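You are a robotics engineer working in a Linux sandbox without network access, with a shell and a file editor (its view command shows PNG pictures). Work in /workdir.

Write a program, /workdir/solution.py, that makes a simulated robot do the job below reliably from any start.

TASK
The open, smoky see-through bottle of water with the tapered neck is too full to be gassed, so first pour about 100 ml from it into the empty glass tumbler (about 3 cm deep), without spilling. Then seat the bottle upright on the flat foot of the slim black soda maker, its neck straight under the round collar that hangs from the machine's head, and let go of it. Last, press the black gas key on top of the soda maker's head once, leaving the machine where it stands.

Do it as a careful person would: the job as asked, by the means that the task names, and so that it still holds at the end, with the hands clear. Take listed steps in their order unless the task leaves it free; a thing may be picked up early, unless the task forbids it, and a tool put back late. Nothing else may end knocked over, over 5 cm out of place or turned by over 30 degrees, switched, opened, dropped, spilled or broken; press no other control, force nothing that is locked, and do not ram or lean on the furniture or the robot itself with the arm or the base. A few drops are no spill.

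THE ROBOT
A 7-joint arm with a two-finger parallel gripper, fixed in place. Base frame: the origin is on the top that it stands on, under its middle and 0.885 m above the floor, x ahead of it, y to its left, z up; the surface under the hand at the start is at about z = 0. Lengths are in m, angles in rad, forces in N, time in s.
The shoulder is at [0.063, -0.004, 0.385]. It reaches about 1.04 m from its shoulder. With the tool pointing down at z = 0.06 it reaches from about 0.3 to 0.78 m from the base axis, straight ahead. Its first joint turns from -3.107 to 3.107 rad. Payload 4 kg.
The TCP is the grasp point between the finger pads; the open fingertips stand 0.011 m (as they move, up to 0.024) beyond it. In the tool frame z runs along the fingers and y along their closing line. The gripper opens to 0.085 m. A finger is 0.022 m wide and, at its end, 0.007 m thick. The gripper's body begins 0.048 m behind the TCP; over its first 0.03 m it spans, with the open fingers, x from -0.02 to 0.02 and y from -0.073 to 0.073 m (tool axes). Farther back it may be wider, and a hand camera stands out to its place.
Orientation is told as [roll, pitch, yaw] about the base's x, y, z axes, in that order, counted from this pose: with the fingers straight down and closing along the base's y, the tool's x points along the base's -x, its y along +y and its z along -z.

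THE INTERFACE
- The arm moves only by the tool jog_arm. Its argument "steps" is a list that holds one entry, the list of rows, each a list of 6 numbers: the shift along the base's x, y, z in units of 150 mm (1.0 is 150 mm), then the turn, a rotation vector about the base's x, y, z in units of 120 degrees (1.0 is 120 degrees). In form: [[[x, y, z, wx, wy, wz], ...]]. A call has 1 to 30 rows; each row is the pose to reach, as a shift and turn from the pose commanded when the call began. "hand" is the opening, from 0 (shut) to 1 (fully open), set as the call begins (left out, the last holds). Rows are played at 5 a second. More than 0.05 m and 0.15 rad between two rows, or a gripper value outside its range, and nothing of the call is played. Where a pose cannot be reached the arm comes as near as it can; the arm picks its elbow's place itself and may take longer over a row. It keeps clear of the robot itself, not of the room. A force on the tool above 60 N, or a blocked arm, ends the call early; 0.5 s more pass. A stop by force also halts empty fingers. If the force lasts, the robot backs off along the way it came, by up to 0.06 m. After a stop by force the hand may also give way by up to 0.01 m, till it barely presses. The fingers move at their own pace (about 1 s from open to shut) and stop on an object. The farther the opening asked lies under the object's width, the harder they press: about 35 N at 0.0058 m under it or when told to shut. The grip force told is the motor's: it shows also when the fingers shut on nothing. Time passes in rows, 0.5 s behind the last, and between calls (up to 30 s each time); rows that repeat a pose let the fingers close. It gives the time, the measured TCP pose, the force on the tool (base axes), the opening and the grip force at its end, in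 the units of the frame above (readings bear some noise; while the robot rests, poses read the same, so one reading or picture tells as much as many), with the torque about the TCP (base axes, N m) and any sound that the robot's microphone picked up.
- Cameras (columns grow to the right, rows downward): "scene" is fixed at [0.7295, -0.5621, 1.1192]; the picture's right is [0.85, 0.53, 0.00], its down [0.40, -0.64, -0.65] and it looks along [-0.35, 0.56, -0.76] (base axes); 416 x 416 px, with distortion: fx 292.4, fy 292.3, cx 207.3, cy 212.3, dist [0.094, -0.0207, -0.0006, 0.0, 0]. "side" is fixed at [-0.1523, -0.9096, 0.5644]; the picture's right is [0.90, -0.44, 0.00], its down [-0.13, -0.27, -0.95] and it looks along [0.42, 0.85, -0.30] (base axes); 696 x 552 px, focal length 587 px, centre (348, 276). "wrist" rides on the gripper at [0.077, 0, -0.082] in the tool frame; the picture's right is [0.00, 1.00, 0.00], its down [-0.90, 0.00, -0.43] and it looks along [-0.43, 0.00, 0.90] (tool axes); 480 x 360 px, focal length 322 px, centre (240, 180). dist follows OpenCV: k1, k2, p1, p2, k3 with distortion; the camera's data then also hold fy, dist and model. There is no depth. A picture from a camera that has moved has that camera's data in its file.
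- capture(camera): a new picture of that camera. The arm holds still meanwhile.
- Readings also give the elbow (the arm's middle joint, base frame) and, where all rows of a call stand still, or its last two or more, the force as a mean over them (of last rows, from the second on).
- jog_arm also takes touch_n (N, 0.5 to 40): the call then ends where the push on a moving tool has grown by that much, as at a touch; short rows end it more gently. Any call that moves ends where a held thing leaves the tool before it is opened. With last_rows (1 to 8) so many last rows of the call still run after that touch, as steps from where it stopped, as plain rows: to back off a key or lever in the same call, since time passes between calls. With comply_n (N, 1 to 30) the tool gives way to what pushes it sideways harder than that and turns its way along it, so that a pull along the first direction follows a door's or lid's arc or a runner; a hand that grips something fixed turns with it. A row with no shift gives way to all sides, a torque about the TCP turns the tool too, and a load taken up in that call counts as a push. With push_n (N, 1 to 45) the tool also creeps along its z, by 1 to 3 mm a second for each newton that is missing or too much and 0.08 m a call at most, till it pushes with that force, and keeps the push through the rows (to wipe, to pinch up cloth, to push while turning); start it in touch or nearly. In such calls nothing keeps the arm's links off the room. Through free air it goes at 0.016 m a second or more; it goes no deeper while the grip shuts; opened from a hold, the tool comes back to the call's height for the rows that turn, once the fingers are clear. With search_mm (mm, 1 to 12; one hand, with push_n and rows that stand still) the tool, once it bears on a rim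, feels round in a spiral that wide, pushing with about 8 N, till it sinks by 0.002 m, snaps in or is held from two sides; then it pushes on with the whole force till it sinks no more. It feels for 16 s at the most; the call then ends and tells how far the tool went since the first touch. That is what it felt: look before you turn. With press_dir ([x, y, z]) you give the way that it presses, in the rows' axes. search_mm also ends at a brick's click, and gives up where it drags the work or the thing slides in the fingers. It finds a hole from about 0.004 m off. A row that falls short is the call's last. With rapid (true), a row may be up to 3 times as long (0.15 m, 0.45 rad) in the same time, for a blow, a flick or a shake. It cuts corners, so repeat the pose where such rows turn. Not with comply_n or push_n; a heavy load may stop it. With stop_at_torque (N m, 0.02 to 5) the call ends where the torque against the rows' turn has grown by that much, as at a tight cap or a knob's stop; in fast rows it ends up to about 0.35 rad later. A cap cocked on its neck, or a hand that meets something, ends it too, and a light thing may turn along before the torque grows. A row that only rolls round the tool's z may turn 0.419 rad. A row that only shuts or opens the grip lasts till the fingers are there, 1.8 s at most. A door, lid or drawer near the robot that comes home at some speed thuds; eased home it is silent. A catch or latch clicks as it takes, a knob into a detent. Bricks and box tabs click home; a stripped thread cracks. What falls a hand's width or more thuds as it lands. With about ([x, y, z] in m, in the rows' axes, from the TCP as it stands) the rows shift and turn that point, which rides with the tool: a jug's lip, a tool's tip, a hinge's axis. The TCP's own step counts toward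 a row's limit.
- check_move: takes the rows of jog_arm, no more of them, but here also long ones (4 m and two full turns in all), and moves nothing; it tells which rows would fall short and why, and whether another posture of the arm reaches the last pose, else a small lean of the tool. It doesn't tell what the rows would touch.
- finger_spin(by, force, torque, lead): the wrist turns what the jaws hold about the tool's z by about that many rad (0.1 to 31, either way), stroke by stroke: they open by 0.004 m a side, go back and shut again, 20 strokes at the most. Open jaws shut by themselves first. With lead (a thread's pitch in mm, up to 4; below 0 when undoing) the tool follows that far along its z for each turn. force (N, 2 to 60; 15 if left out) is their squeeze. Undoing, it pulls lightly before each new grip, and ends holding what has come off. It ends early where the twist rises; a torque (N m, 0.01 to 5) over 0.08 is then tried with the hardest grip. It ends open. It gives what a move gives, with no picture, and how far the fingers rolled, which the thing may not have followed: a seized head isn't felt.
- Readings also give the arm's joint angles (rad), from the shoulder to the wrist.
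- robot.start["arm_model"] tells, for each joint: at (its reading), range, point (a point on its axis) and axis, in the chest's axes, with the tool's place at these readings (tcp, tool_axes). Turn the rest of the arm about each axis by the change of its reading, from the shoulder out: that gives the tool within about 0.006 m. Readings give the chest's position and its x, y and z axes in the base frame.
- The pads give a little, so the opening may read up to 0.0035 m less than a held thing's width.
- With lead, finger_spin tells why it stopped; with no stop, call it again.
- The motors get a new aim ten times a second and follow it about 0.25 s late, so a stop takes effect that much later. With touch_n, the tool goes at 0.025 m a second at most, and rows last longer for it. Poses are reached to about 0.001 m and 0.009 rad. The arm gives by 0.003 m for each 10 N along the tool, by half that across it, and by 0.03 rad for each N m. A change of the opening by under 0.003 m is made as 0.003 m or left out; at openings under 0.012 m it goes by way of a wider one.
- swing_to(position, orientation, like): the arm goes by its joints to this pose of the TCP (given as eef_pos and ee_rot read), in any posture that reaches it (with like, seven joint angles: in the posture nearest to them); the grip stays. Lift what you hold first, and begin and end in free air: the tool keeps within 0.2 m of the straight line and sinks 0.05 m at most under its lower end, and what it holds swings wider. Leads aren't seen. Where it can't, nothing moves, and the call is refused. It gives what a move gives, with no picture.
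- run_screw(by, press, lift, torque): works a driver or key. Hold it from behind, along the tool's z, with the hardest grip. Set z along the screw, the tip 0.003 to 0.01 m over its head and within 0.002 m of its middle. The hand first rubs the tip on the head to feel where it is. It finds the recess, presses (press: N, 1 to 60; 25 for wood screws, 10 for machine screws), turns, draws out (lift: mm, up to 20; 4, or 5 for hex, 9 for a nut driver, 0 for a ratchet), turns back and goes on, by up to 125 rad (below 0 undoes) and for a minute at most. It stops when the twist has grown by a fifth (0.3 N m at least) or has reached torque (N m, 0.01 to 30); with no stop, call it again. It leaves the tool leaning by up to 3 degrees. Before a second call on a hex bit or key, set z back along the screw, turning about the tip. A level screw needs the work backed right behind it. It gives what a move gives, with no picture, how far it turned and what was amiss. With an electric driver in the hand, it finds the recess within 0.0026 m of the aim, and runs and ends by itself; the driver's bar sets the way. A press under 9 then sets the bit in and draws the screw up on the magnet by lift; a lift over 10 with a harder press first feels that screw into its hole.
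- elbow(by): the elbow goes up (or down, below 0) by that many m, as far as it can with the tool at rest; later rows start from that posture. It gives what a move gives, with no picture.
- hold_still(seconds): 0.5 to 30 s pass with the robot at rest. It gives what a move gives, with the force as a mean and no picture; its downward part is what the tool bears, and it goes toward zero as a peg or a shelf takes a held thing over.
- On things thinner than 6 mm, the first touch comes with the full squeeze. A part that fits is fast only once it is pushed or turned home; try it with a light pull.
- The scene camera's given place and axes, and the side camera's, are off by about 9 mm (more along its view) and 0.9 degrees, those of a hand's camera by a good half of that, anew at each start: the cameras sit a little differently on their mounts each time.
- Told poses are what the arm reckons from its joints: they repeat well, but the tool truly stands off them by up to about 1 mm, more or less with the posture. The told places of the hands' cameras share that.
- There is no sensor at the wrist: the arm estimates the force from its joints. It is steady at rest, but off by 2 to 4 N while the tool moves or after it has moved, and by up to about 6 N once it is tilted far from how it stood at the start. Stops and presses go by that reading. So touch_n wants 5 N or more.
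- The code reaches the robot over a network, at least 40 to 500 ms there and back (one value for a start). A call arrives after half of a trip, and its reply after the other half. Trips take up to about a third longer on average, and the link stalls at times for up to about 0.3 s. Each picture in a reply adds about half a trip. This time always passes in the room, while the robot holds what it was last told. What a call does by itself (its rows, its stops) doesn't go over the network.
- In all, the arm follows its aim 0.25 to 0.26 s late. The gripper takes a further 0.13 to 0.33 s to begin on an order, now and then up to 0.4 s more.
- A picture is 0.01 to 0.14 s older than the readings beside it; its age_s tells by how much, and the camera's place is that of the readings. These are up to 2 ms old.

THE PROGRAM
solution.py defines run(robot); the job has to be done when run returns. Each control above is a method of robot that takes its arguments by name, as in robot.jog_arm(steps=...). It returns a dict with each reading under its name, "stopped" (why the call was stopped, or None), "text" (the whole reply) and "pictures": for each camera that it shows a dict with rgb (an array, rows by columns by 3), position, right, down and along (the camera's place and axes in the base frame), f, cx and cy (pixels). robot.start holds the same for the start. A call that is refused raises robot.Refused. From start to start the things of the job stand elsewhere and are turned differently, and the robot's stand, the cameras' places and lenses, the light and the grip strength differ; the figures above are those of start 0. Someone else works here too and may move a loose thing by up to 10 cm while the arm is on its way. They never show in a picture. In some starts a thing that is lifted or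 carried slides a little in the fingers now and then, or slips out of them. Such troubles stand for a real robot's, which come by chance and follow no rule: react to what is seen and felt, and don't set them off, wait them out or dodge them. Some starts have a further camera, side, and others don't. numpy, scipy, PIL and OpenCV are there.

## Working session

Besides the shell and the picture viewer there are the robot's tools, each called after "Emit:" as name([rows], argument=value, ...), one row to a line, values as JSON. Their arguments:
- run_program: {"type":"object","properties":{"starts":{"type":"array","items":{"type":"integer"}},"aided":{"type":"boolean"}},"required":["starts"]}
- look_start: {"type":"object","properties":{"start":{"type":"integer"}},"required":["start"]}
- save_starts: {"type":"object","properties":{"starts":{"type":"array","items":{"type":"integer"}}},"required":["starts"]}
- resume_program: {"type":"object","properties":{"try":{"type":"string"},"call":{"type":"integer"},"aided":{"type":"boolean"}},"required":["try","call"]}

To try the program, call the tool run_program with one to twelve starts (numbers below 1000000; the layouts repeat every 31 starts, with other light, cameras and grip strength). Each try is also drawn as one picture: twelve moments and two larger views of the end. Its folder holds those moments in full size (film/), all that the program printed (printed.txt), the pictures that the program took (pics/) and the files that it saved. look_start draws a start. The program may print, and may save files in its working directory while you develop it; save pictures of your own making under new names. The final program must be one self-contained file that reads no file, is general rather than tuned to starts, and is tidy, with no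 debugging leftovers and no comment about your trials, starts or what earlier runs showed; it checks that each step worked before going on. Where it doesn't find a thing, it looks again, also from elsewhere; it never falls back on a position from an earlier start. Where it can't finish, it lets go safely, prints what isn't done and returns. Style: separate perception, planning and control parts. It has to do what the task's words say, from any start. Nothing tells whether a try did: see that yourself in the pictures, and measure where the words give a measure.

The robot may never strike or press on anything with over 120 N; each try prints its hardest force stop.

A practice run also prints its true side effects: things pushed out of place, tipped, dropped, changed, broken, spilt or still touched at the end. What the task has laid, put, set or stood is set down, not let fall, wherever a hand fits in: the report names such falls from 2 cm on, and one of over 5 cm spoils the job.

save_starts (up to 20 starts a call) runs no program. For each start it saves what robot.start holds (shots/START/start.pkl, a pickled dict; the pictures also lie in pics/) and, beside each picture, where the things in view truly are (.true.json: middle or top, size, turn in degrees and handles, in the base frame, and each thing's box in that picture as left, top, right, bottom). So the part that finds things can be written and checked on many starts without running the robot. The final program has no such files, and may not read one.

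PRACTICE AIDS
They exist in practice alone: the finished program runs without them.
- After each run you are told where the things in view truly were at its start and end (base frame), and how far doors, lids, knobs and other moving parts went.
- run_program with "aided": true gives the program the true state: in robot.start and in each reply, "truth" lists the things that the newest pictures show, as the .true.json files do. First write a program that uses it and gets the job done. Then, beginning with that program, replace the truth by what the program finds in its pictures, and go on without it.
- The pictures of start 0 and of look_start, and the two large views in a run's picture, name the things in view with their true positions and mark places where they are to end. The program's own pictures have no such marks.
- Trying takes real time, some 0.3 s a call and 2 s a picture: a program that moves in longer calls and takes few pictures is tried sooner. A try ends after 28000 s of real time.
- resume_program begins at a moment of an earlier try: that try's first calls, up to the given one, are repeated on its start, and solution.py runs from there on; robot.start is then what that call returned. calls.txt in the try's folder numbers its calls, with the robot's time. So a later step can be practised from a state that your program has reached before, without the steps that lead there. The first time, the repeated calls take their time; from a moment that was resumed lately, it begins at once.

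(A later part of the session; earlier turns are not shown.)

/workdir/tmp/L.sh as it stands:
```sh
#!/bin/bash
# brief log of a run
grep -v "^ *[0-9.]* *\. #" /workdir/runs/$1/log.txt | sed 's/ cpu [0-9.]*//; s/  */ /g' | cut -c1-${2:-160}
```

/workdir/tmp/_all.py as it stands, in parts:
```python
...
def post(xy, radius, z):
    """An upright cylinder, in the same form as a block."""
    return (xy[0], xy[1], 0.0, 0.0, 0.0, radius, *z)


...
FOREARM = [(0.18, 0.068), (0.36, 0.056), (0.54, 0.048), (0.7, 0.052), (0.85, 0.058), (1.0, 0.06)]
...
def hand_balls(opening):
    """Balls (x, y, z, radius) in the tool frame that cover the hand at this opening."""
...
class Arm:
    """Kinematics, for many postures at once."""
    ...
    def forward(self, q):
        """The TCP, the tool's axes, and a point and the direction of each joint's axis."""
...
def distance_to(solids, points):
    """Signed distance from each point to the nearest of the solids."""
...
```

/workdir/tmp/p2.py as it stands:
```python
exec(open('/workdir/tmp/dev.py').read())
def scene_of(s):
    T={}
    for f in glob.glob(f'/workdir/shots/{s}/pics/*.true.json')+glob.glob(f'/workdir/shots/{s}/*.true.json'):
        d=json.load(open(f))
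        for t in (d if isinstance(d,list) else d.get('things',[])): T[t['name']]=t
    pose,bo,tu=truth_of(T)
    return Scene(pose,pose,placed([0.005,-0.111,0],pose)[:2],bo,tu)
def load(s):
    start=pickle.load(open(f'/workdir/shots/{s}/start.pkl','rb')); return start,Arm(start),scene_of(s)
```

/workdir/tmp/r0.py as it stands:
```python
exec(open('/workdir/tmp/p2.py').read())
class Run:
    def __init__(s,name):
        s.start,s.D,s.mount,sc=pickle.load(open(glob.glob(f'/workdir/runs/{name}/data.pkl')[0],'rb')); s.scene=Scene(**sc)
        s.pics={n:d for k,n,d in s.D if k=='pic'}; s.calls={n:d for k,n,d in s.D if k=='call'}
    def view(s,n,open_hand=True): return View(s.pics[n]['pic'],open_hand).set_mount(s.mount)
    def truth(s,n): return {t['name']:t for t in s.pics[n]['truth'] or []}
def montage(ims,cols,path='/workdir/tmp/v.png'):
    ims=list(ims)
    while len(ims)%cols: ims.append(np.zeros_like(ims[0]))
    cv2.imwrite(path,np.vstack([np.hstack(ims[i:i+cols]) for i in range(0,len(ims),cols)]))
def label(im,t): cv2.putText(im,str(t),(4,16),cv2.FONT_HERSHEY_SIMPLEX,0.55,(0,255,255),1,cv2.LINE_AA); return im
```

View /workdir/tmp/v.png

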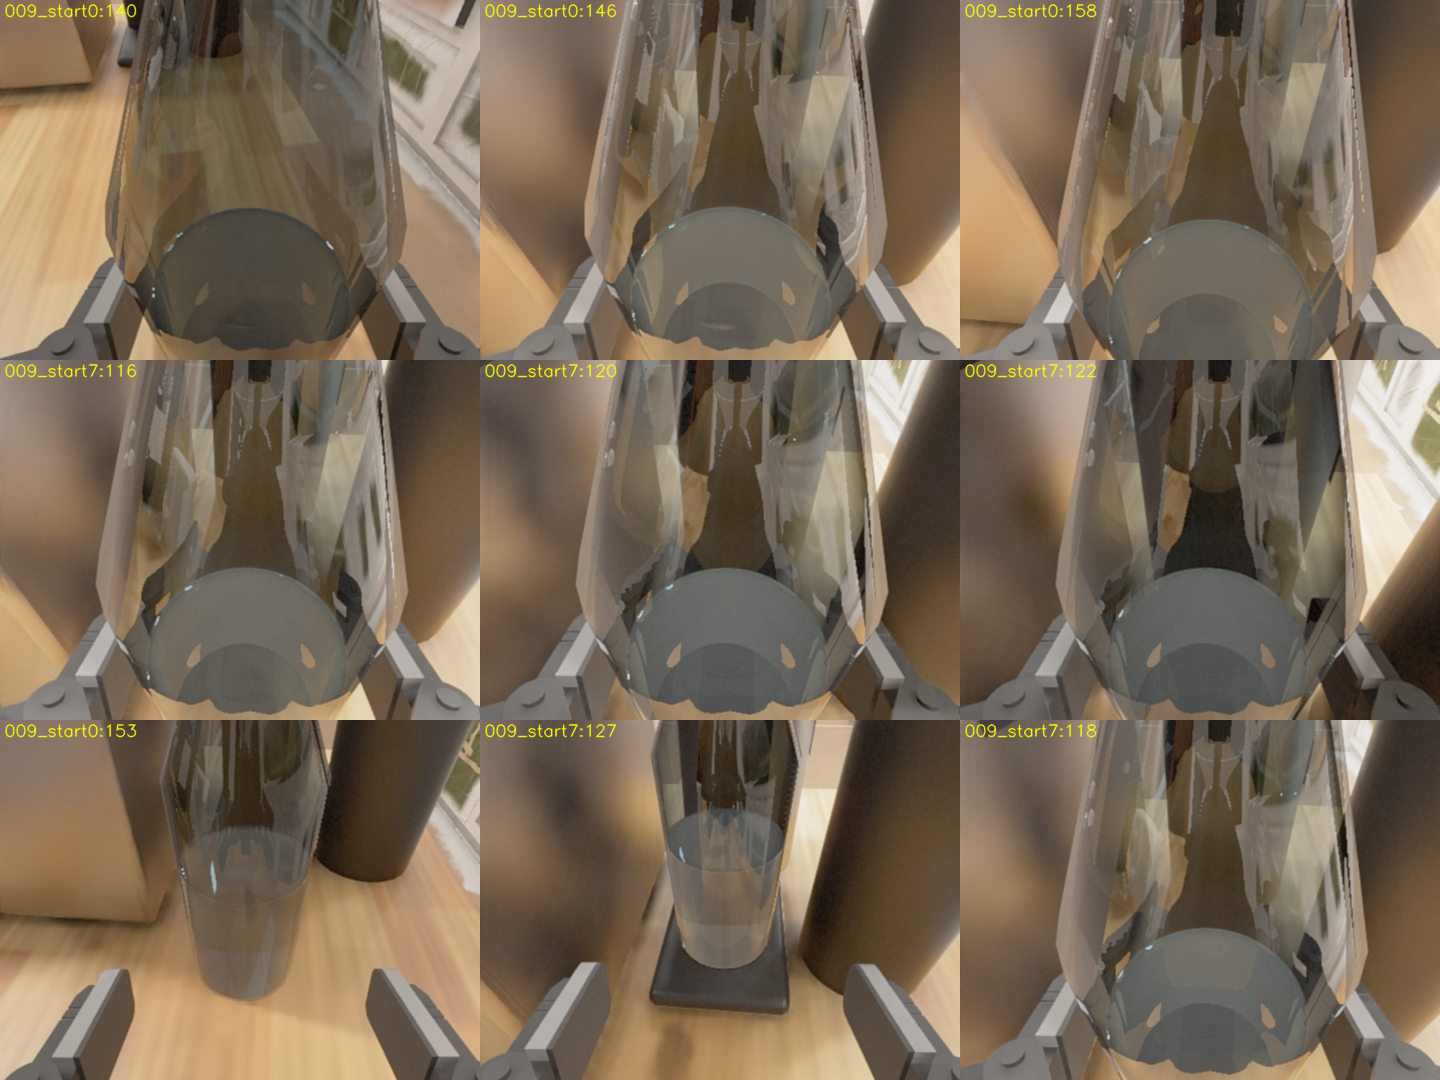

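```bash
cd /workdir && cat > tmp/r2.py <<'EOF'
exec(open('/workdir/tmp/r0.py').read())
R=Run('009_start0'); arm=Arm(R.start); tu=[post([0.215,-0.318],0.04,(0,0.092))]
for n in range(30,35):
    a,b=(np.array(R.calls[k]['joint angles']) for k in (n-1,n)); L=np.linspace(a,b,30)
    tcp,tool,pts,_=arm.forward(L); B=hand_balls(0.085); C=tcp[:,None]+B[:,:3]@tool.transpose(0,2,1)
    g=distance_to(tu,C)-B[:,3]; i,j=np.unravel_index(g.argmin(),g.shape)
    sh,r=np.array(FOREARM).T; F=pts[:,3,None]+sh[:,None]*(pts[:,5]-pts[:,3])[:,None]; gf=distance_to(tu,F)-r
    print(n,b.round(2),'hand gap',g.min().round(3),B[j],C[i,j].round(3),'forearm',gf.min().round(3),'wrist',pts[-1,5].round(3),R.calls[n]['text'].split('\n')[-1][:100])
EOF
python tmp/r2.py; cat runs/009_start0/calls.txt | sed -n 28,36p | cut -c1-250; ls runs/009_start0/film
```

```text
30 [-0.26  0.45  1.3   1.29 -0.1   1.07  2.12] hand gap 0.48 [ 0.0056 -0.046   0.0041  0.008 ] [ 0.179 -0.529  0.548] forearm 0.629 wrist [ 0.278 -0.367  0.802] chest axes: [[1.0, 0.0, 0.0], [0.0, 1.0, 0.0], [0.0, 0.0, 1.0]]
31 [-0.68  0.72  0.52  1.4  -0.07  1.22  2.18] hand gap 0.182 [ 0.0056 -0.046   0.0041  0.008 ] [ 0.239 -0.421  0.27 ] forearm 0.434 wrist [ 0.366 -0.448  0.56 ] chest axes: [[1.0, 0.0, 0.0], [0.0, 1.0, 0.0], [0.0, 0.0, 1.0]]
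32 [-1.07  1.02 -0.19  1.5  -0.08  1.38  2.27] hand gap 0.059 [-0.0056 -0.046   0.0041  0.008 ] [ 0.25  -0.271  0.156] forearm 0.249 wrist [ 0.372 -0.441  0.357] chest axes: [[1.0, 0.0, 0.0], [0.0, 1.0, 0.0], [0.0, 0.0, 1.0]]
33 [-1.31  1.31 -0.65  1.53 -0.04  1.44  2.36] hand gap 0.068 [-0.047  0.    -0.097  0.022] [ 0.318 -0.296  0.154] forearm 0.162 wrist [ 0.365 -0.417  0.264] chest axes: [[1.0, 0.0, 0.0], [0.0, 1.0, 0.0], [0.0, 0.0, 1.0]]
34 [-1.32  1.48 -0.69  1.42  0.03  1.45  2.41] hand gap 0.08 [ 0.     0.    -0.15   0.042] [ 0.357 -0.271  0.146] forearm 0.12 wrist [ 0.371 -0.422  0.195] chest axes: [[1.0, 0.0, 0.0], [0.0, 1.0, 0.0], [0.0, 0.0, 1.0]]
28 62.7 s swing_to
29 63.9 s swing_to
30 66.1 s swing_to
31 68.8 s swing_to
32 71.4 s swing_to
33 73.3 s swing_to
34 74.7 s swing_to
35 74.7 s capture
36 76.2 s jog_arm
00_0s.png
01_28s.png
02_63s.png
03_86s.png
04_116s.png
05_146s.png
06_199s.png
07_256s.png
08_323s.png
09_404s.png
10_549s.png
11_642s.png
```

```bash
cd /workdir && for r in 009_start0 009_start7 009_start9; do grep -A4 "> pour_out" runs/$r/log.txt | grep "picture\|pour_out" | sed 's/  */ /g'| cut -c1-120; done; tmp/L.sh 009_start9 150 | grep "pour_out\|< water =\|Slipped\|glance_at_tumbler =\|> seat\|press_key\|! " | head -70
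```

```text
 147.6 > pour_out [0.1513, -0.431, 0.015, -0.0] 1.4633 
 152.0 . #86 picture wrist soda bottle [0.151, -0.411, 0.109] 56 tumbler [0.153, -0.313, 0.046] 
 194.3 > pour_out [0.1516, -0.4319, 0.015, -0.0] 1.4713 
 198.6 . #110 picture wrist soda bottle [0.151, -0.415, 0.106] 55 tumbler [0.153, -0.313, 0.046] 
 137.0 > pour_out [0.3026, 0.3282, 0.015, 2.2253] 1.4609 
 141.8 . #64 picture wrist soda bottle [0.284, 0.315, 0.109] 55 tumbler [0.206, 0.255, 0.046] 
 188.4 > pour_out [0.3023, 0.3281, 0.015, 2.2253] 1.4660 
 193.4 . #88 picture wrist soda bottle [0.285, 0.314, 0.109] 56 tumbler [0.206, 0.255, 0.046] 
 210.6 > pour_out [0.2122, 0.1407, 0.015, 2.618] 1.4609 
 215.4 . #115 picture wrist soda bottle [0.205, 0.163, 0.107] 56 tumbler [0.181, 0.257, 0.046] 
 130.9 < glance_at_tumbler = False
 146.6 < glance_at_tumbler = False
 152.7 < water = 472.2945
 160.2 ! check_grip Slipped the bottle slid in the fingers
 160.2 ! carry Slipped the bottle slid in the fingers
 166.6 < water = 472.2945
 180.4 < glance_at_tumbler = False
 196.5 < glance_at_tumbler = False
 201.1 < water = 473.3123
 210.6 > pour_out [0.2122, 0.1407, 0.015, 2.618] 1.4609 
 238.1 < pour_out = 1.4618
 245.9 < water = 379.6678
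 245.9 > seat 
 278.8 ! check_grip Slipped the bottle slid in the fingers
 278.8 ! carry Slipped the bottle slid in the fingers
 314.1 ! check_grip Slipped the bottle slid in the fingers
 320.5 ! slide_in Slipped the bottle slid in the fingers
 359.4 ! check_grip Slipped the bottle slid in the fingers
 359.4 ! carry Slipped the bottle slid in the fingers
 422.6 ! check_grip Slipped the bottle slid in the fingers
 422.6 ! carry Slipped the bottle slid in the fingers
 442.6 ! carry Slipped the bottle left the fingers
 497.7 ! check_grip Slipped the bottle slid in the fingers
 503.6 ! slide_in Slipped the bottle slid in the fingers
 633.1 ! check_grip Slipped the bottle slid in the fingers
 633.1 ! carry Slipped the bottle slid in the fingers
 712.7 > press_key 
 738.7 ! press_key Trouble the key was not felt
```

```bash
cd /workdir && ls && wc -l src/*.py && cat src/a_head.py src/b_shapes.py
```

```text
build.py
pics
runs
shots
solution.py
src
start0
tmp
   67 src/a_head.py
  124 src/b_shapes.py
  299 src/c_see.py
   76 src/c_see2.py
  107 src/c_see3.py
  448 src/d_plan.py
   79 src/e_motion.py
  175 src/f_look.py
  324 src/g_job.py
 1699 total
"""Pour about 100 ml from the soda bottle into the tumbler, seat the bottle in
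the soda maker and press its gas key.

Parts: shapes (sizes of the things), perception (pictures to places and water
level), planning (places to collision-free motions) and control (the job).
Lengths are in m, angles in rad, volumes in ml.
"""
import contextlib
import copy
import itertools
import warnings
from dataclasses import dataclass, field, replace

import cv2
import numpy as np
from scipy import ndimage
from scipy.optimize import brentq, least_squares
from scipy.spatial.transform import Rotation, Slerp

rad = np.radians
UP = np.array([0.0, 0.0, 1.0])
TOOL_DOWN = np.diag([-1.0, 1.0, -1.0])


class Trouble(Exception):
    """A step did not work out."""


def unit(v):
    return v / np.maximum(np.linalg.norm(v, axis=-1, keepdims=True), 1e-12)


def wrap(angle):
    return (angle + np.pi) % (2 * np.pi) - np.pi


def turn(rotvec):
    return Rotation.from_rotvec(rotvec).as_matrix()


def rotvec_of(matrix):
    return Rotation.from_matrix(matrix).as_rotvec()


def heading(azimuth):
    """Level unit vectors."""
    return np.stack([np.cos(azimuth), np.sin(azimuth), np.zeros_like(azimuth, float)], -1)


def on_table(xy, z=0.0):
    return np.array([xy[0], xy[1], z])


def placed(points, pose):
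    """Points of a thing's own frame in the base frame; pose is (x, y, yaw)."""
    return np.asarray(points, float) @ turn(pose[2] * UP).T + on_table(pose)


def tool_axes(azimuth, pitch, roll=0.0):
    """Tool axes with the fingers toward azimuth, pitched down, the camera on top at roll 0."""
    azimuth, pitch, roll = np.broadcast_arrays(azimuth, pitch, roll)
    ahead, c, s = heading(azimuth), np.cos(pitch)[..., None], np.sin(pitch)[..., None]
    z, top = c * ahead - s * UP, s * ahead + c * UP
    x = np.cos(roll)[..., None] * top + np.sin(roll)[..., None] * np.cross(z, top)
    return np.stack([x, np.cross(z, x), z], -1)


# ---------------------------------------------------------------------------
# Shapes
# ---------------------------------------------------------------------------

BOTTLE_HEIGHT = 0.222
BODY_RADIUS, NECK_RADIUS, BOTTLE_WALL = 0.038, 0.0168, 0.002
BOTTLE_PROFILE = np.array([(0.0, BODY_RADIUS), (0.14, BODY_RADIUS), (0.19, NECK_RADIUS),
                           (BOTTLE_HEIGHT, NECK_RADIUS)])
TUMBLER_RADIUS, RIM_RADIUS, TUMBLER_HEIGHT = 0.04, 0.0386, 0.092
CANISTER_RADIUS, CANISTER_HEIGHT = 0.048, 0.22

# The soda maker's frame: origin on the table under the collar, x into the machine.
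FOOT_TOP, COLLAR_BOTTOM = 0.016, 0.248
KEY_TOP = np.array([0.025, 0.0, 0.345])


def bottle_radius(z):
    return np.interp(z, *BOTTLE_PROFILE.T)


def bottle_slope(z):
    return (bottle_radius(z + 1e-4) - bottle_radius(z - 1e-4)) / 2e-4


def block(x, y, z, pose=(0.0, 0.0, 0.0)):
    """A box by its spans in a thing's frame, as (x, y, yaw, half x, half y, rounding, bottom, top)."""
    middle = placed([np.mean(x), np.mean(y), 0.0], pose)
    return (*middle[:2], pose[2], np.ptp(x) / 2, np.ptp(y) / 2, 0.0, *z)


def post(xy, radius, z):
    """An upright cylinder, in the same form as a block."""
    return (xy[0], xy[1], 0.0, 0.0, 0.0, radius, *z)


def soda_maker_solids(pose):
    return [block((-0.06, 0.15), (-0.049, 0.049), (0.0, FOOT_TOP), pose),
            block((0.055, 0.15), (-0.058, 0.05), (0.0, 0.335), pose),
            block((0.095, 0.135), (-0.04, 0.04), (0.335, 0.38), pose),
            block((-0.03, 0.1), (-0.03, 0.03), (0.29, 0.335), pose),
            post(pose, 0.028, (COLLAR_BOTTOM, 0.29))]


def appliance_solids(pose):
    """The ice maker with its lid's tab, the coffee machine, and the socket block with its leads.

    They make up one drinks station, whose frame is that of the soda maker's bay.
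    """
    return [block((-0.12, 0.14), (0.072, 0.472), (0.0, 0.42), pose),
            block((-0.025, 0.045), (0.05, 0.072), (0.4, 0.415), pose),
            block((-0.355, -0.09), (0.47, 0.665), (0.0, 0.36), pose),
            block((-0.388, -0.336), (0.22, 0.425), (0.0, 0.122), pose),
            block((-0.336, -0.1), (0.34, 0.47), (0.0, 0.11), pose)]


def unfit_ground(pose):
    """Where the bottle must not come to stand: beyond the table's edges and on the station's cable."""
    spans = [((-3.0, 3.0), (-3.0, -0.2)), ((-3.0, 3.0), (0.55, 3.0)), ((-3.0, -1.13), (-3.0, 3.0)),
             ((0.33, 3.0), (-3.0, 3.0)), ((-0.45, -0.38), (0.32, 0.44)), ((-0.48, -0.44), (0.44, 0.55))]
    return [block(x, y, (-1.0, 0.05), pose) for x, y in spans]


def bottle_solids(xy):
    return [post(xy, bottle_radius(z), (0.0, top))
            for z, top in ((0.0, 0.155), (0.155, 0.172), (0.172, 0.19), (0.19, BOTTLE_HEIGHT))]


@dataclass
class Scene:
    """Where the things stand: the station and the soda maker by (x, y, yaw), the others by (x, y)."""
    station: np.ndarray = None
    maker: np.ndarray = None
    canister: np.ndarray = None
    bottle: np.ndarray = None
    tumbler: np.ndarray = None

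    def solids(self, *names):
        shapes = {"maker": soda_maker_solids, "bottle": bottle_solids,
                  "canister": lambda xy: [post(xy, CANISTER_RADIUS, (0.0, CANISTER_HEIGHT))],
                  "tumbler": lambda xy: [post(xy, TUMBLER_RADIUS, (0.0, TUMBLER_HEIGHT))]}
        return [solid for name in names if getattr(self, name) is not None
                for solid in shapes[name](getattr(self, name))]

    def ground(self, xy):
        """The height at which a thing stands at this place."""
        return FOOT_TOP if distance_to(self.solids("maker")[:1], on_table(xy, FOOT_TOP / 2)) < 0 else 0.0

    def solids_but(self, *names):
        others = [name for name in ("maker", "canister", "bottle", "tumbler") if name not in names]
        return self.solids(*others) + appliance_solids(self.station)


STAND_SOLIDS = [block((-0.087, 0.132), (-0.128, 0.222), (0.0, 0.1)),
                post((-0.048, 0.17), 0.032, (0.0, 0.7)),
                block((-0.17, 0.03), (0.105, 0.235), (0.68, 0.88))]
BASE_COLUMN = [post((0.06, 0.0), 0.05, (0.0, 0.31)), post((0.06, 0.0), 0.08, (0.31, 0.44))]
UNSEEN_SOLIDS = [block((0.2, 2.0), (-2.0, 2.0), (0.0, 0.43), (0.06, 0.0, k * np.pi / 2)) for k in range(4)]

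# Balls that cover the arm, as (share of the link's length, radius).
UPPER_ARM = [(0.3, 0.06), (0.45, 0.05), (0.6, 0.055), (0.75, 0.065), (0.88, 0.072), (1.0, 0.075)]
FOREARM = [(0.18, 0.068), (0.36, 0.056), (0.54, 0.048), (0.7, 0.052), (0.85, 0.058), (1.0, 0.06)]
FULL_OPENING = 0.085
SHUT_TIP = np.array([-0.009, 0.0, 0.023])
CAMERA_PLACE, CAMERA_DIP = np.array([0.077, 0.0, -0.082]), rad(25.5)


def hand_balls(opening):
    """Balls (x, y, z, radius) in the tool frame that cover the hand at this opening."""
    inward = (FULL_OPENING - opening) / 2
    forward = np.sqrt(0.0666 ** 2 - (0.055 - inward) ** 2) - 0.0375
    balls = [(0, 0, -0.26, 0.052), (0, 0, -0.22, 0.044), (0, 0, -0.185, 0.042), (0, 0, -0.15, 0.042),
             (0, 0, -0.115, 0.04), (0, 0.018, -0.07, 0.024), (0, -0.018, -0.07, 0.024),
             (0.055, 0.03, -0.155, 0.026), (0.055, -0.03, -0.155, 0.026),
             (0.052, 0, -0.115, 0.014), (0.082, 0, -0.094, 0.022),
             (-0.047, 0, -0.12, 0.022), (-0.047, 0, -0.097, 0.022)]
    for side in (-1, 1):
        balls += [(0, side * 0.056, -0.082, 0.016), (0, side * (0.06 - inward / 2), -0.06, 0.014)]
        for x in (-0.008, 0.008):
            balls += [(x, side * (0.0675 - inward), -0.04 + forward, 0.007),
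                      (x * 0.7, side * (0.048 - inward), -0.018 + forward, 0.008),
                      (x * 0.7, side * (0.046 - inward), 0.004 + forward, 0.008)]
    return np.array(balls, float)
```

```bash
cd /workdir && cat src/c_see.py src/c_see2.py
```

```text
# ---------------------------------------------------------------------------
# Perception
# ---------------------------------------------------------------------------

def sample(image, uv):
    """The image's values at pixel places of any shape."""
    flat = np.clip(np.nan_to_num(uv.reshape(-1, 2)), -9, 9999).astype(np.float32)
    padded = np.vstack([flat, np.zeros((-len(flat) % 1000 or 1000, 2), np.float32)]).reshape(-1, 1000, 2)
    values = cv2.remap(image, padded, None, cv2.INTER_LINEAR, borderMode=cv2.BORDER_REPLICATE)
    return values.ravel()[:len(flat)].reshape(uv.shape[:-1])


def blur(image, sigma):
    return cv2.GaussianBlur(np.asarray(image, np.float32), (0, 0), sigma)


class View:
    """A picture with its camera; `mount` corrects the camera's told place and axes."""

    def __init__(self, picture, open_hand=True):
        self.rgb = blur(picture["rgb"], 0.6)
        self.grey = self.rgb.mean(2) + 8.0
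        self.told_eye = np.array(picture["position"], float)
        self.told_axes = turn(rotvec_of(np.column_stack([picture[k] for k in ("right", "down", "along")])))
        self.focal = np.array([picture["f"], picture.get("fy", picture["f"])])
        self.centre = np.array([picture["cx"], picture["cy"]]) - 0.5
        self.dist = picture.get("dist", np.zeros(5))
        self.clear = np.zeros(self.grey.shape, np.float32)
        self.clear[3:-3, 3:-3] = 1
        if open_hand:
            height, width = self.grey.shape
            self.clear[int(0.6 * height):, :int(0.32 * width)] = 0
            self.clear[int(0.6 * height):, int(0.68 * width):] = 0
        self.logs = {}
        self.set_mount(np.zeros(6))

    def set_mount(self, mount):
        self.eye = self.told_eye + self.told_axes @ mount[:3]
        self.axes = self.told_axes @ turn(mount[3:])
        return self

    def relative_to(self, origin, axes):
        """The same view in another frame."""
        other = copy.copy(self)
        other.eye, other.axes = (self.eye - origin) @ axes, axes.T @ self.axes
        return other

    def log_colours(self, sigma):
        if sigma not in self.logs:
            self.logs[sigma] = cv2.split(np.log(blur(self.rgb, sigma) + 8.0))
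        return self.logs[sigma]

    def project(self, points):
        local = (points - self.eye) @ self.axes
        xy = np.clip(local[..., :2] / np.maximum(local[..., 2:], 1e-4), -1.6, 1.6)
        if np.any(self.dist):
            square = (xy ** 2).sum(-1, keepdims=True)
            xy = xy * (1 + square * (self.dist[0] + square * self.dist[1]))
        return xy * self.focal + self.centre

    def on_plane(self, uv, z=0.0):
        """Where pixels of a camera without distortion lie on a level plane."""
        rays = np.c_[(uv - self.centre) / self.focal, np.ones(len(uv))] @ self.axes.T
        return self.eye + rays * (z - self.eye[2]) / rays[:, 2:]

    def shows(self, points, solids=()):
        """Which points lie in the picture, behind neither the fingers nor one of the solids."""
        shown = (sample(self.clear, self.project(points)) > 0.99) & ((points - self.eye) @ self.axes[:, 2] > 0.02)
        if len(solids) and shown.any():
            share = np.linspace(0.02, 0.98, 50)[:, None, None]
            shown[shown] = (distance_to(solids, self.eye + share * (points[shown] - self.eye)) > 0.003).all(0)
        return shown


def table_grid(step, z=0.0):
    """Points of a level plane over all that the arm can reach, rows along y."""
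    x, y = np.meshgrid(np.arange(-0.7, 1.25, step), np.arange(-1.15, 1.15, step))
    return np.dstack([x, y, np.full(x.shape, z)])


def match_edges(view, points, normals, reach, line=False, image=None):
    """Looks across an outline for steps from dark to light, or for a thin dark line.

    Gives the pixel found for each point, the outline's normal there and the contrast.
    """
    uv = view.project(points)
    across = unit(view.project(points + 1e-4 * normals) - uv)
    along = across[:, ::-1] * [1, -1]
    steps = np.arange(-reach - 2, reach + 2.1, 0.5)
    spots = uv[:, None] + steps[:, None] * across[:, None]
    image = view.grey if image is None else image
    profile = sum(sample(image, spots + side * along[:, None]) for side in (-1, 0, 1)) / 3
    if line:
        response = np.minimum(profile[:, :-8], profile[:, 8:]) - profile[:, 4:-4]
        response = ndimage.gaussian_filter1d(response, 1.0, axis=1)
    else:
        response = profile[:, 6:-2] - profile[:, 2:-6]
    steps, rows = steps[4:-4], np.arange(len(uv))
    best = np.clip((response * np.exp(-0.5 * (steps / reach) ** 2)).argmax(1), 1, len(steps) - 2)
    before, peak, after = (response[rows, best + k] for k in (-1, 0, 1))
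    shift = steps[best] + 0.5 * np.clip(0.5 * (before - after) / np.minimum(before - 2 * peak + after, -1e-6), -1, 1)
    contrast = np.where(peak >= 0.9 * np.maximum(before, after), peak / profile[rows, best + 4], 0.0)
    return uv + shift[:, None] * across, across, contrast


# Outlines. Each takes poses (n, 2 or 3) and the camera's place, and gives points
# (n, m, 3), their outward normals and which of them are on the outline from there.

def sight_normals(points, tangents, outward, eye):
    normals = unit(np.cross(tangents, points - eye))
    return normals * np.sign((normals * outward).sum(-1, keepdims=True))


def circle_outline(poses, eye, radius, z, degrees):
    """Part of a level circle; 0 degrees is the side toward the camera."""
    toward = np.arctan2(eye[1] - poses[:, 1:2], eye[0] - poses[:, :1])
    outward = heading(toward + rad(degrees))
    points = np.c_[poses[:, :2], np.full(len(poses), z)][:, None] + radius * outward
    return points, sight_normals(points, np.cross(UP, outward), outward, eye), np.ones(outward.shape[:2], bool)


def side_outline(poses, eye, z, radius, slope):
    """The two flanks of an upright round thing."""
    z, radius, slope = (np.tile(v, 2) for v in np.broadcast_arrays(z, radius, slope))
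    dx, dy = eye[0] - poses[:, :1], eye[1] - poses[:, 1:2]
    cosine = (radius + slope * (eye[2] - z)) / np.hypot(dx, dy)
    outward = heading(np.arctan2(dy, dx) + np.repeat([1, -1], len(z) // 2) * np.arccos(np.clip(cosine, -1, 1)))
    points = np.c_[poses[:, :2], np.zeros(len(poses))][:, None] + radius[:, None] * outward + z[:, None] * UP
    return points, unit(outward - slope[:, None] * UP), np.abs(cosine) < 0.9


def box_outline(poses, eye, x, y, z, rounding, sides, count=10):
    """The level edges of a rounded box that bound it in the picture, on the named sides."""
    points, tangents, outward = [], [], []
    share = np.linspace(0.08, 0.92, count)
    local_eye = (eye - on_table(poses[0])) @ turn(poses[0, 2] * UP)
    for side in sides:
        axis, sign = {"front": (0, -1), "back": (0, 1), "right": (1, -1), "left": (1, 1)}[side]
        face, span = (x, y)[axis][(sign + 1) // 2], (y, x)[axis]
        edge = np.empty((count, 3))
        edge[:, axis], edge[:, 1 - axis] = face - sign * rounding, span[0] + share * np.ptp(span)
        edge[:, 2] = z[0] + rounding if sign * (local_eye[axis] - face) > 0 else z[1] - rounding
        points.append(edge)
        tangents.append(np.tile(np.eye(3)[1 - axis], (count, 1)))
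        outward.append(np.tile(sign * np.eye(3)[axis], (count, 1)))
    spin = turn(poses[:, 2:] * UP).transpose(0, 2, 1)
    points = np.vstack(points) @ spin + np.c_[poses[:, :2], np.zeros(len(poses))][:, None]
    normals = sight_normals(points, np.vstack(tangents) @ spin, np.vstack(outward) @ spin, eye)
    return points + rounding * normals, normals, np.ones(points.shape[:2], bool)


def joined(*outlines):
    return tuple(np.concatenate(parts, 1) for parts in zip(*outlines))


def bottle_outline(poses, eye):
    """Low down, the water's edge shows more than the faint wall around it."""
    z = np.r_[np.linspace(0.01, 0.13, 10), np.linspace(0.144, 0.184, 5), np.linspace(0.196, 0.217, 4)]
    radius = bottle_radius(z) - np.interp(z, [0.0, 0.13, 0.2], [BOTTLE_WALL, 0.0007, 0.0003])
    return joined(side_outline(poses, eye, z, radius, bottle_slope(z)),
                  circle_outline(poses, eye, BODY_RADIUS - BOTTLE_WALL, BOTTLE_WALL, np.linspace(-60, 60, 7)),
                  circle_outline(poses, eye, NECK_RADIUS, BOTTLE_HEIGHT, np.linspace(125, 235, 5)))


def tumbler_outline(poses, eye):
    """The rim, a thin dark line; from low down only its two ends show."""
    degrees = np.arange(0, 360, 10)
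    points, normals, _ = circle_outline(poses, eye, RIM_RADIUS, TUMBLER_HEIGHT - 0.001, degrees)
    return points, normals, (unit(eye - points)[..., 2] > 0.55) | (np.abs(np.sin(rad(degrees))) > 0.6)


def canister_outline(poses, eye):
    return joined(side_outline(poses, eye, np.linspace(0.01, 0.19, 10), CANISTER_RADIUS - 0.0005, 0.0),
                  circle_outline(poses, eye, CANISTER_RADIUS, 0.0, np.linspace(-60, 60, 9)),
                  circle_outline(poses, eye, CANISTER_RADIUS + 0.0005, CANISTER_HEIGHT, np.linspace(120, 240, 9)))


def soda_maker_outline(poses, eye):
    return joined(box_outline(poses, eye, (-0.0595, 0.04), (-0.049, 0.049), (0.0, FOOT_TOP), 0.005,
                              ("front", "left", "right"), 14),
                  box_outline(poses, eye, (-0.025, 0.07), (-0.0286, 0.0286), (0.29, 0.335), 0.008, ("left", "right")))


def outline_scores(views, outline, poses, width, solids=()):
    """How much darker than its surroundings the thing would be at each of the poses, from 0 to 1."""
    total, count = np.zeros(len(poses)), np.zeros(len(poses))
    for view in views:
        light = np.log(blur(view.grey, 1.0))
        for part in np.array_split(np.arange(len(poses)), len(poses) // 4000 + 1):
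            points, normals, used = outline(poses[part], view.eye)
            used &= view.shows(points, solids)
            step = (sample(light, view.project(points + width * normals))
                    - sample(light, view.project(points - width * normals)))
            total[part] += (np.clip(step / 0.5, -1, 1) * used).sum(1)
            count[part] += used.sum(1)
    return total / (count + 0.4 * points.shape[1])


def fit_outline(views, outline, pose, solids=(), line=False, reaches=(10, 5, 3, 2)):
    """Refines a pose on the edges in the views. Also gives the share of the outline that was found."""
    start, spread = np.array(pose, float), np.array([0.02, 0.02, 0.1])[:len(pose)]
    pose = start

    def misses(guess):
        gaps = [((view.project(outline(guess[None], view.eye)[0][0, used]) - found) * across).sum(1)
                for view, used, found, across in matches]
        return np.concatenate(gaps + [0.3 * (guess - start) / spread])

    for reach in reaches:
        matches, expected = [], 0
        for view in views:
            points, normals, used = (part[0] for part in outline(pose[None], view.eye))
            used = np.flatnonzero(used & view.shows(points, solids))
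            if len(used):
                found, across, contrast = match_edges(view, points[used], normals[used], reach, line)
                good = contrast > 0.05
                matches.append((view, used[good], found[good], across[good]))
                expected += len(used)
        fit = least_squares(misses, pose, loss="cauchy", f_scale=max(0.5, reach / 5), x_scale=spread)
        pose = fit.x
    return pose, (np.abs(fit.fun[:-len(pose)]) < 1.2).sum() / max(expected, 15)


# The hand camera's mount.

FINGER_EDGES = [((-0.006, 0.0427, 0.0105), (0.004, 0.0427, 0.0105), (0, -1, 0)),
                ((-0.011, 0.0427, -0.018), (-0.011, 0.0427, 0.002), (0, -1, 0)),
                ((0.0095, 0.0435, 0.0075), (0.0095, 0.0475, 0.0075), (1, 0, 1))]


def finger_view(pictures):
    """The mean of the pictures, in which only the open fingers stay sharp, as a view in the tool's frame."""
    axes = turn([0.0, -CAMERA_DIP, 0.0]) @ turn([0.0, 0.0, np.pi / 2])
    view = View(dict(pictures[0], rgb=np.mean([picture["rgb"] for picture in pictures], 0),
                     position=CAMERA_PLACE, right=axes[:, 0], down=axes[:, 1], along=axes[:, 2]))
    view.grey = np.maximum(view.rgb[..., 0] - view.rgb[..., 2], 0) + 20
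    points, normals = [], []
    for mirror in ([1, 1, 1], [1, -1, 1]):
        for a, b, outward in np.array(FINGER_EDGES) * mirror:
            points.append(np.linspace(a, b, 6))
            normals.append(sight_normals(points[-1], b - a, outward, view.eye))
    return view, np.vstack(points), np.vstack(normals)


def table_picture(view, grid):
    """The table's grain as seen from straight above, and where the view shows it."""
    uv = view.project(grid)
    wooden = (view.rgb[..., 0] - view.rgb[..., 2] > 0.4 * view.grey) & (view.grey > 60)
    shown = view.shows(grid) & (sample(np.float32(wooden), uv) > 0.5) & (np.linalg.norm(grid - view.eye, axis=2) < 1)
    light = sample(np.log(view.grey), uv)
    grain = np.clip(128 + 600 * (blur(light, 0.8) - blur(light, 6)), 0, 255)
    return np.uint8(grain), cv2.erode(np.uint8(shown), np.ones((15, 15)))


def table_tracks(views, gate, levels, step=0.002):
    """Pixels that show the same spot of the table in two views."""
    grid = table_grid(step)
    pictures, tracks = [table_picture(view, grid) for view in views], []
    flow = dict(winSize=(21, 21), maxLevel=levels)
    for (one, (a, shown_a)), (other, (b, shown_b)) in itertools.combinations(zip(views, pictures), 2):
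        both = shown_a & shown_b
        spots = cv2.goodFeaturesToTrack(a, 40, 0.08, 10, mask=both, blockSize=9) if both.sum() > 500 else None
        if spots is None:
            continue
        there, found, _ = cv2.calcOpticalFlowPyrLK(a, b, spots, None, **flow)
        back, found_back, _ = cv2.calcOpticalFlowPyrLK(b, a, there, None, **flow)
        good = ((found & found_back > 0) & (np.linalg.norm(back - spots, axis=2) < 0.3)
                & (np.linalg.norm(there - spots, axis=2) < gate))[:, 0]
        if good.sum() > 3:
            places = [grid[0, 0] + step * np.c_[uv[good, 0], np.zeros(good.sum())] for uv in (spots, there)]
            tracks.append((one, one.project(places[0]), other, other.project(places[1])))
    return tracks


def calibrate_mount(pictures, mount=None):
    """How the hand's camera truly sits, from the table's grain and the open fingers' edges."""
    views = [View(picture) for picture in pictures]
    fingers, points, normals = finger_view(pictures)
    spread = np.repeat([0.005, 0.008], 3)

    def misses(guess):
        for view in views + [fingers]:
            view.set_mount(guess)
        gaps = [(one.on_plane(a) - other.on_plane(b))[:, :2].ravel() / 0.0008 for one, a, other, b in tracks]
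        edges = ((fingers.project(points) - found) * across).sum(1) * (contrast > 0.15) / (0.25 * reach)
        return np.concatenate(gaps + [edges, guess / spread])

    stages = [(14, 2, 40), (4, 1, 10), (2, 0, 3)] if mount is None else [(3, 0, 5), (2, 0, 3)]
    mount = np.zeros(6) if mount is None else mount
    for gate, levels, reach in stages:
        for view in views + [fingers]:
            view.set_mount(mount)
        tracks = table_tracks(views, gate, levels)
        found, across, contrast = match_edges(fingers, points, normals, reach)
        for loss in ("soft_l1", "cauchy"):
            mount = least_squares(misses, mount, loss=loss, x_scale=spread).x
    return mount


# The bottle in the hand, and its water.

def colour_steps(view, points, normals, sigma):
    """The change of the logarithm of each colour outward across an outline."""
    uv = view.project(points)
    across = unit(view.project(points + 1e-4 * normals) - uv) * 1.5 * sigma
    return np.stack([sample(channel, uv + across) - sample(channel, uv - across)
                     for channel in view.log_colours(sigma)], -1)


def held_frames(shifts, height):
    """The bottle's base and axes for shifts (ahead, left, up, lean ahead, lean left) at the TCP."""
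    axes = turn(np.c_[-shifts[:, 4], shifts[:, 3], np.zeros(len(shifts))])
    return shifts[:, :3] + height * (UP - axes[:, :, 2]), axes


def held_outline(shifts, eye, height):
    z = np.r_[np.linspace(0.106, 0.138, 9), np.linspace(0.142, 0.187, 12), np.linspace(0.193, 0.219, 6)]
    base, axes = held_frames(shifts, height)
    local_eye = ((eye - base)[:, None] @ axes)[:, 0]
    radius = bottle_radius(z) - np.where(z < 0.14, 0.0003, 0.0)
    points, normals, used = side_outline(np.zeros((len(base), 2)), local_eye.T[..., None], z, radius, bottle_slope(z))
    back = axes.transpose(0, 2, 1)
    return points @ back + base[:, None], normals @ back, used


def find_held(view, height):
    """How the bottle has shifted in the hand. The view's frame is that of the bottle as it was meant to be held."""
    spread = np.array([0.003, 0.001, 0.03, 0.2, 0.01])

    def scores(shifts, sigma):
        points, normals, used = held_outline(shifts, view.eye, height)
        used &= view.shows(points)
        steps = colour_steps(view, points, normals, sigma)
        beyond = colour_steps(view, points + 0.0008 * sigma * normals, normals, sigma)
        edge = (np.minimum(np.linalg.norm(steps, axis=-1) / 0.4, 1) * np.where(steps.sum(-1) > 0, 1, 0.5)
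                - 0.5 * np.minimum(np.linalg.norm(beyond, axis=-1) / 0.4, 1))
        unmoved = np.exp(-0.5 * ((shifts / [0.003, 0.002, 0.002, 0.03, 0.01]) ** 2).sum(1))
        return (edge * used).sum(1) / (used.sum(1) + 6) - 0.02 * ((shifts / spread) ** 2).sum(1) + 0.08 * unmoved

    rng = np.random.default_rng(0)
    shifts = np.array(list(itertools.product([-0.003, 0.0, 0.003], [0.0], np.arange(-0.036, 0.013, 0.0015),
                                             np.arange(-0.3, 0.31, 0.02), [0.0])))
    step = np.array([0.001, 0.0005, 0.001, 0.012, 0.005])
    for sigma, keep, size in ((3.0, 60, 1.0), (2.0, 40, 0.7), (1.2, 20, 0.4), (1.2, 10, 0.25)):
        best = shifts[np.argsort(-scores(shifts, sigma))[:keep]]
        shifts = np.vstack([best, np.repeat(best, 40, 0) + rng.normal(0, size * step, (40 * keep, 5))])
    final = scores(shifts, 1.2)
    return shifts[np.argmax(final)], final.max()


def shore_scores(view, xy, levels):
    """How much the water's far and near shore show at each level of the standing bottle."""
    toward = np.arctan2(view.eye[1] - xy[1], view.eye[0] - xy[0])
    scores = 0.0
    for degrees in (np.linspace(120, 240, 41), np.linspace(-55, 55, 37)):
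        outward = heading(toward + rad(degrees))
        points = (on_table(xy) + levels[:, None, None] * UP
                  + (bottle_radius(levels) - BOTTLE_WALL)[:, None, None] * outward)
        steps = colour_steps(view, points, sight_normals(points, np.cross(UP, outward), outward, view.eye), 1.2)
        warmer = np.clip((steps[..., 0] - steps[..., 2]) / 0.15, -0.3, 1)
        other = np.minimum(np.linalg.norm(steps, axis=-1) / 0.3, 1)
        scores = scores + ((warmer + other) * view.shows(points)).mean(1) / 4
    return scores


def water_level(sightings):
    """The water's level from views of the standing bottle, each with the bottle's place; None if unclear."""
    levels = np.arange(0.045, 0.19, 0.00025)
    scores = np.mean([shore_scores(view, xy, levels) for view, xy in sightings], 0)
    scores = ndimage.gaussian_filter1d(scores, 1.5)
    best = np.argmax(scores)
    rival = scores[np.abs(levels - levels[best]) > 0.005].max()
    return levels[best] if scores[best] > max(0.3, 1.2 * rival) else None
```

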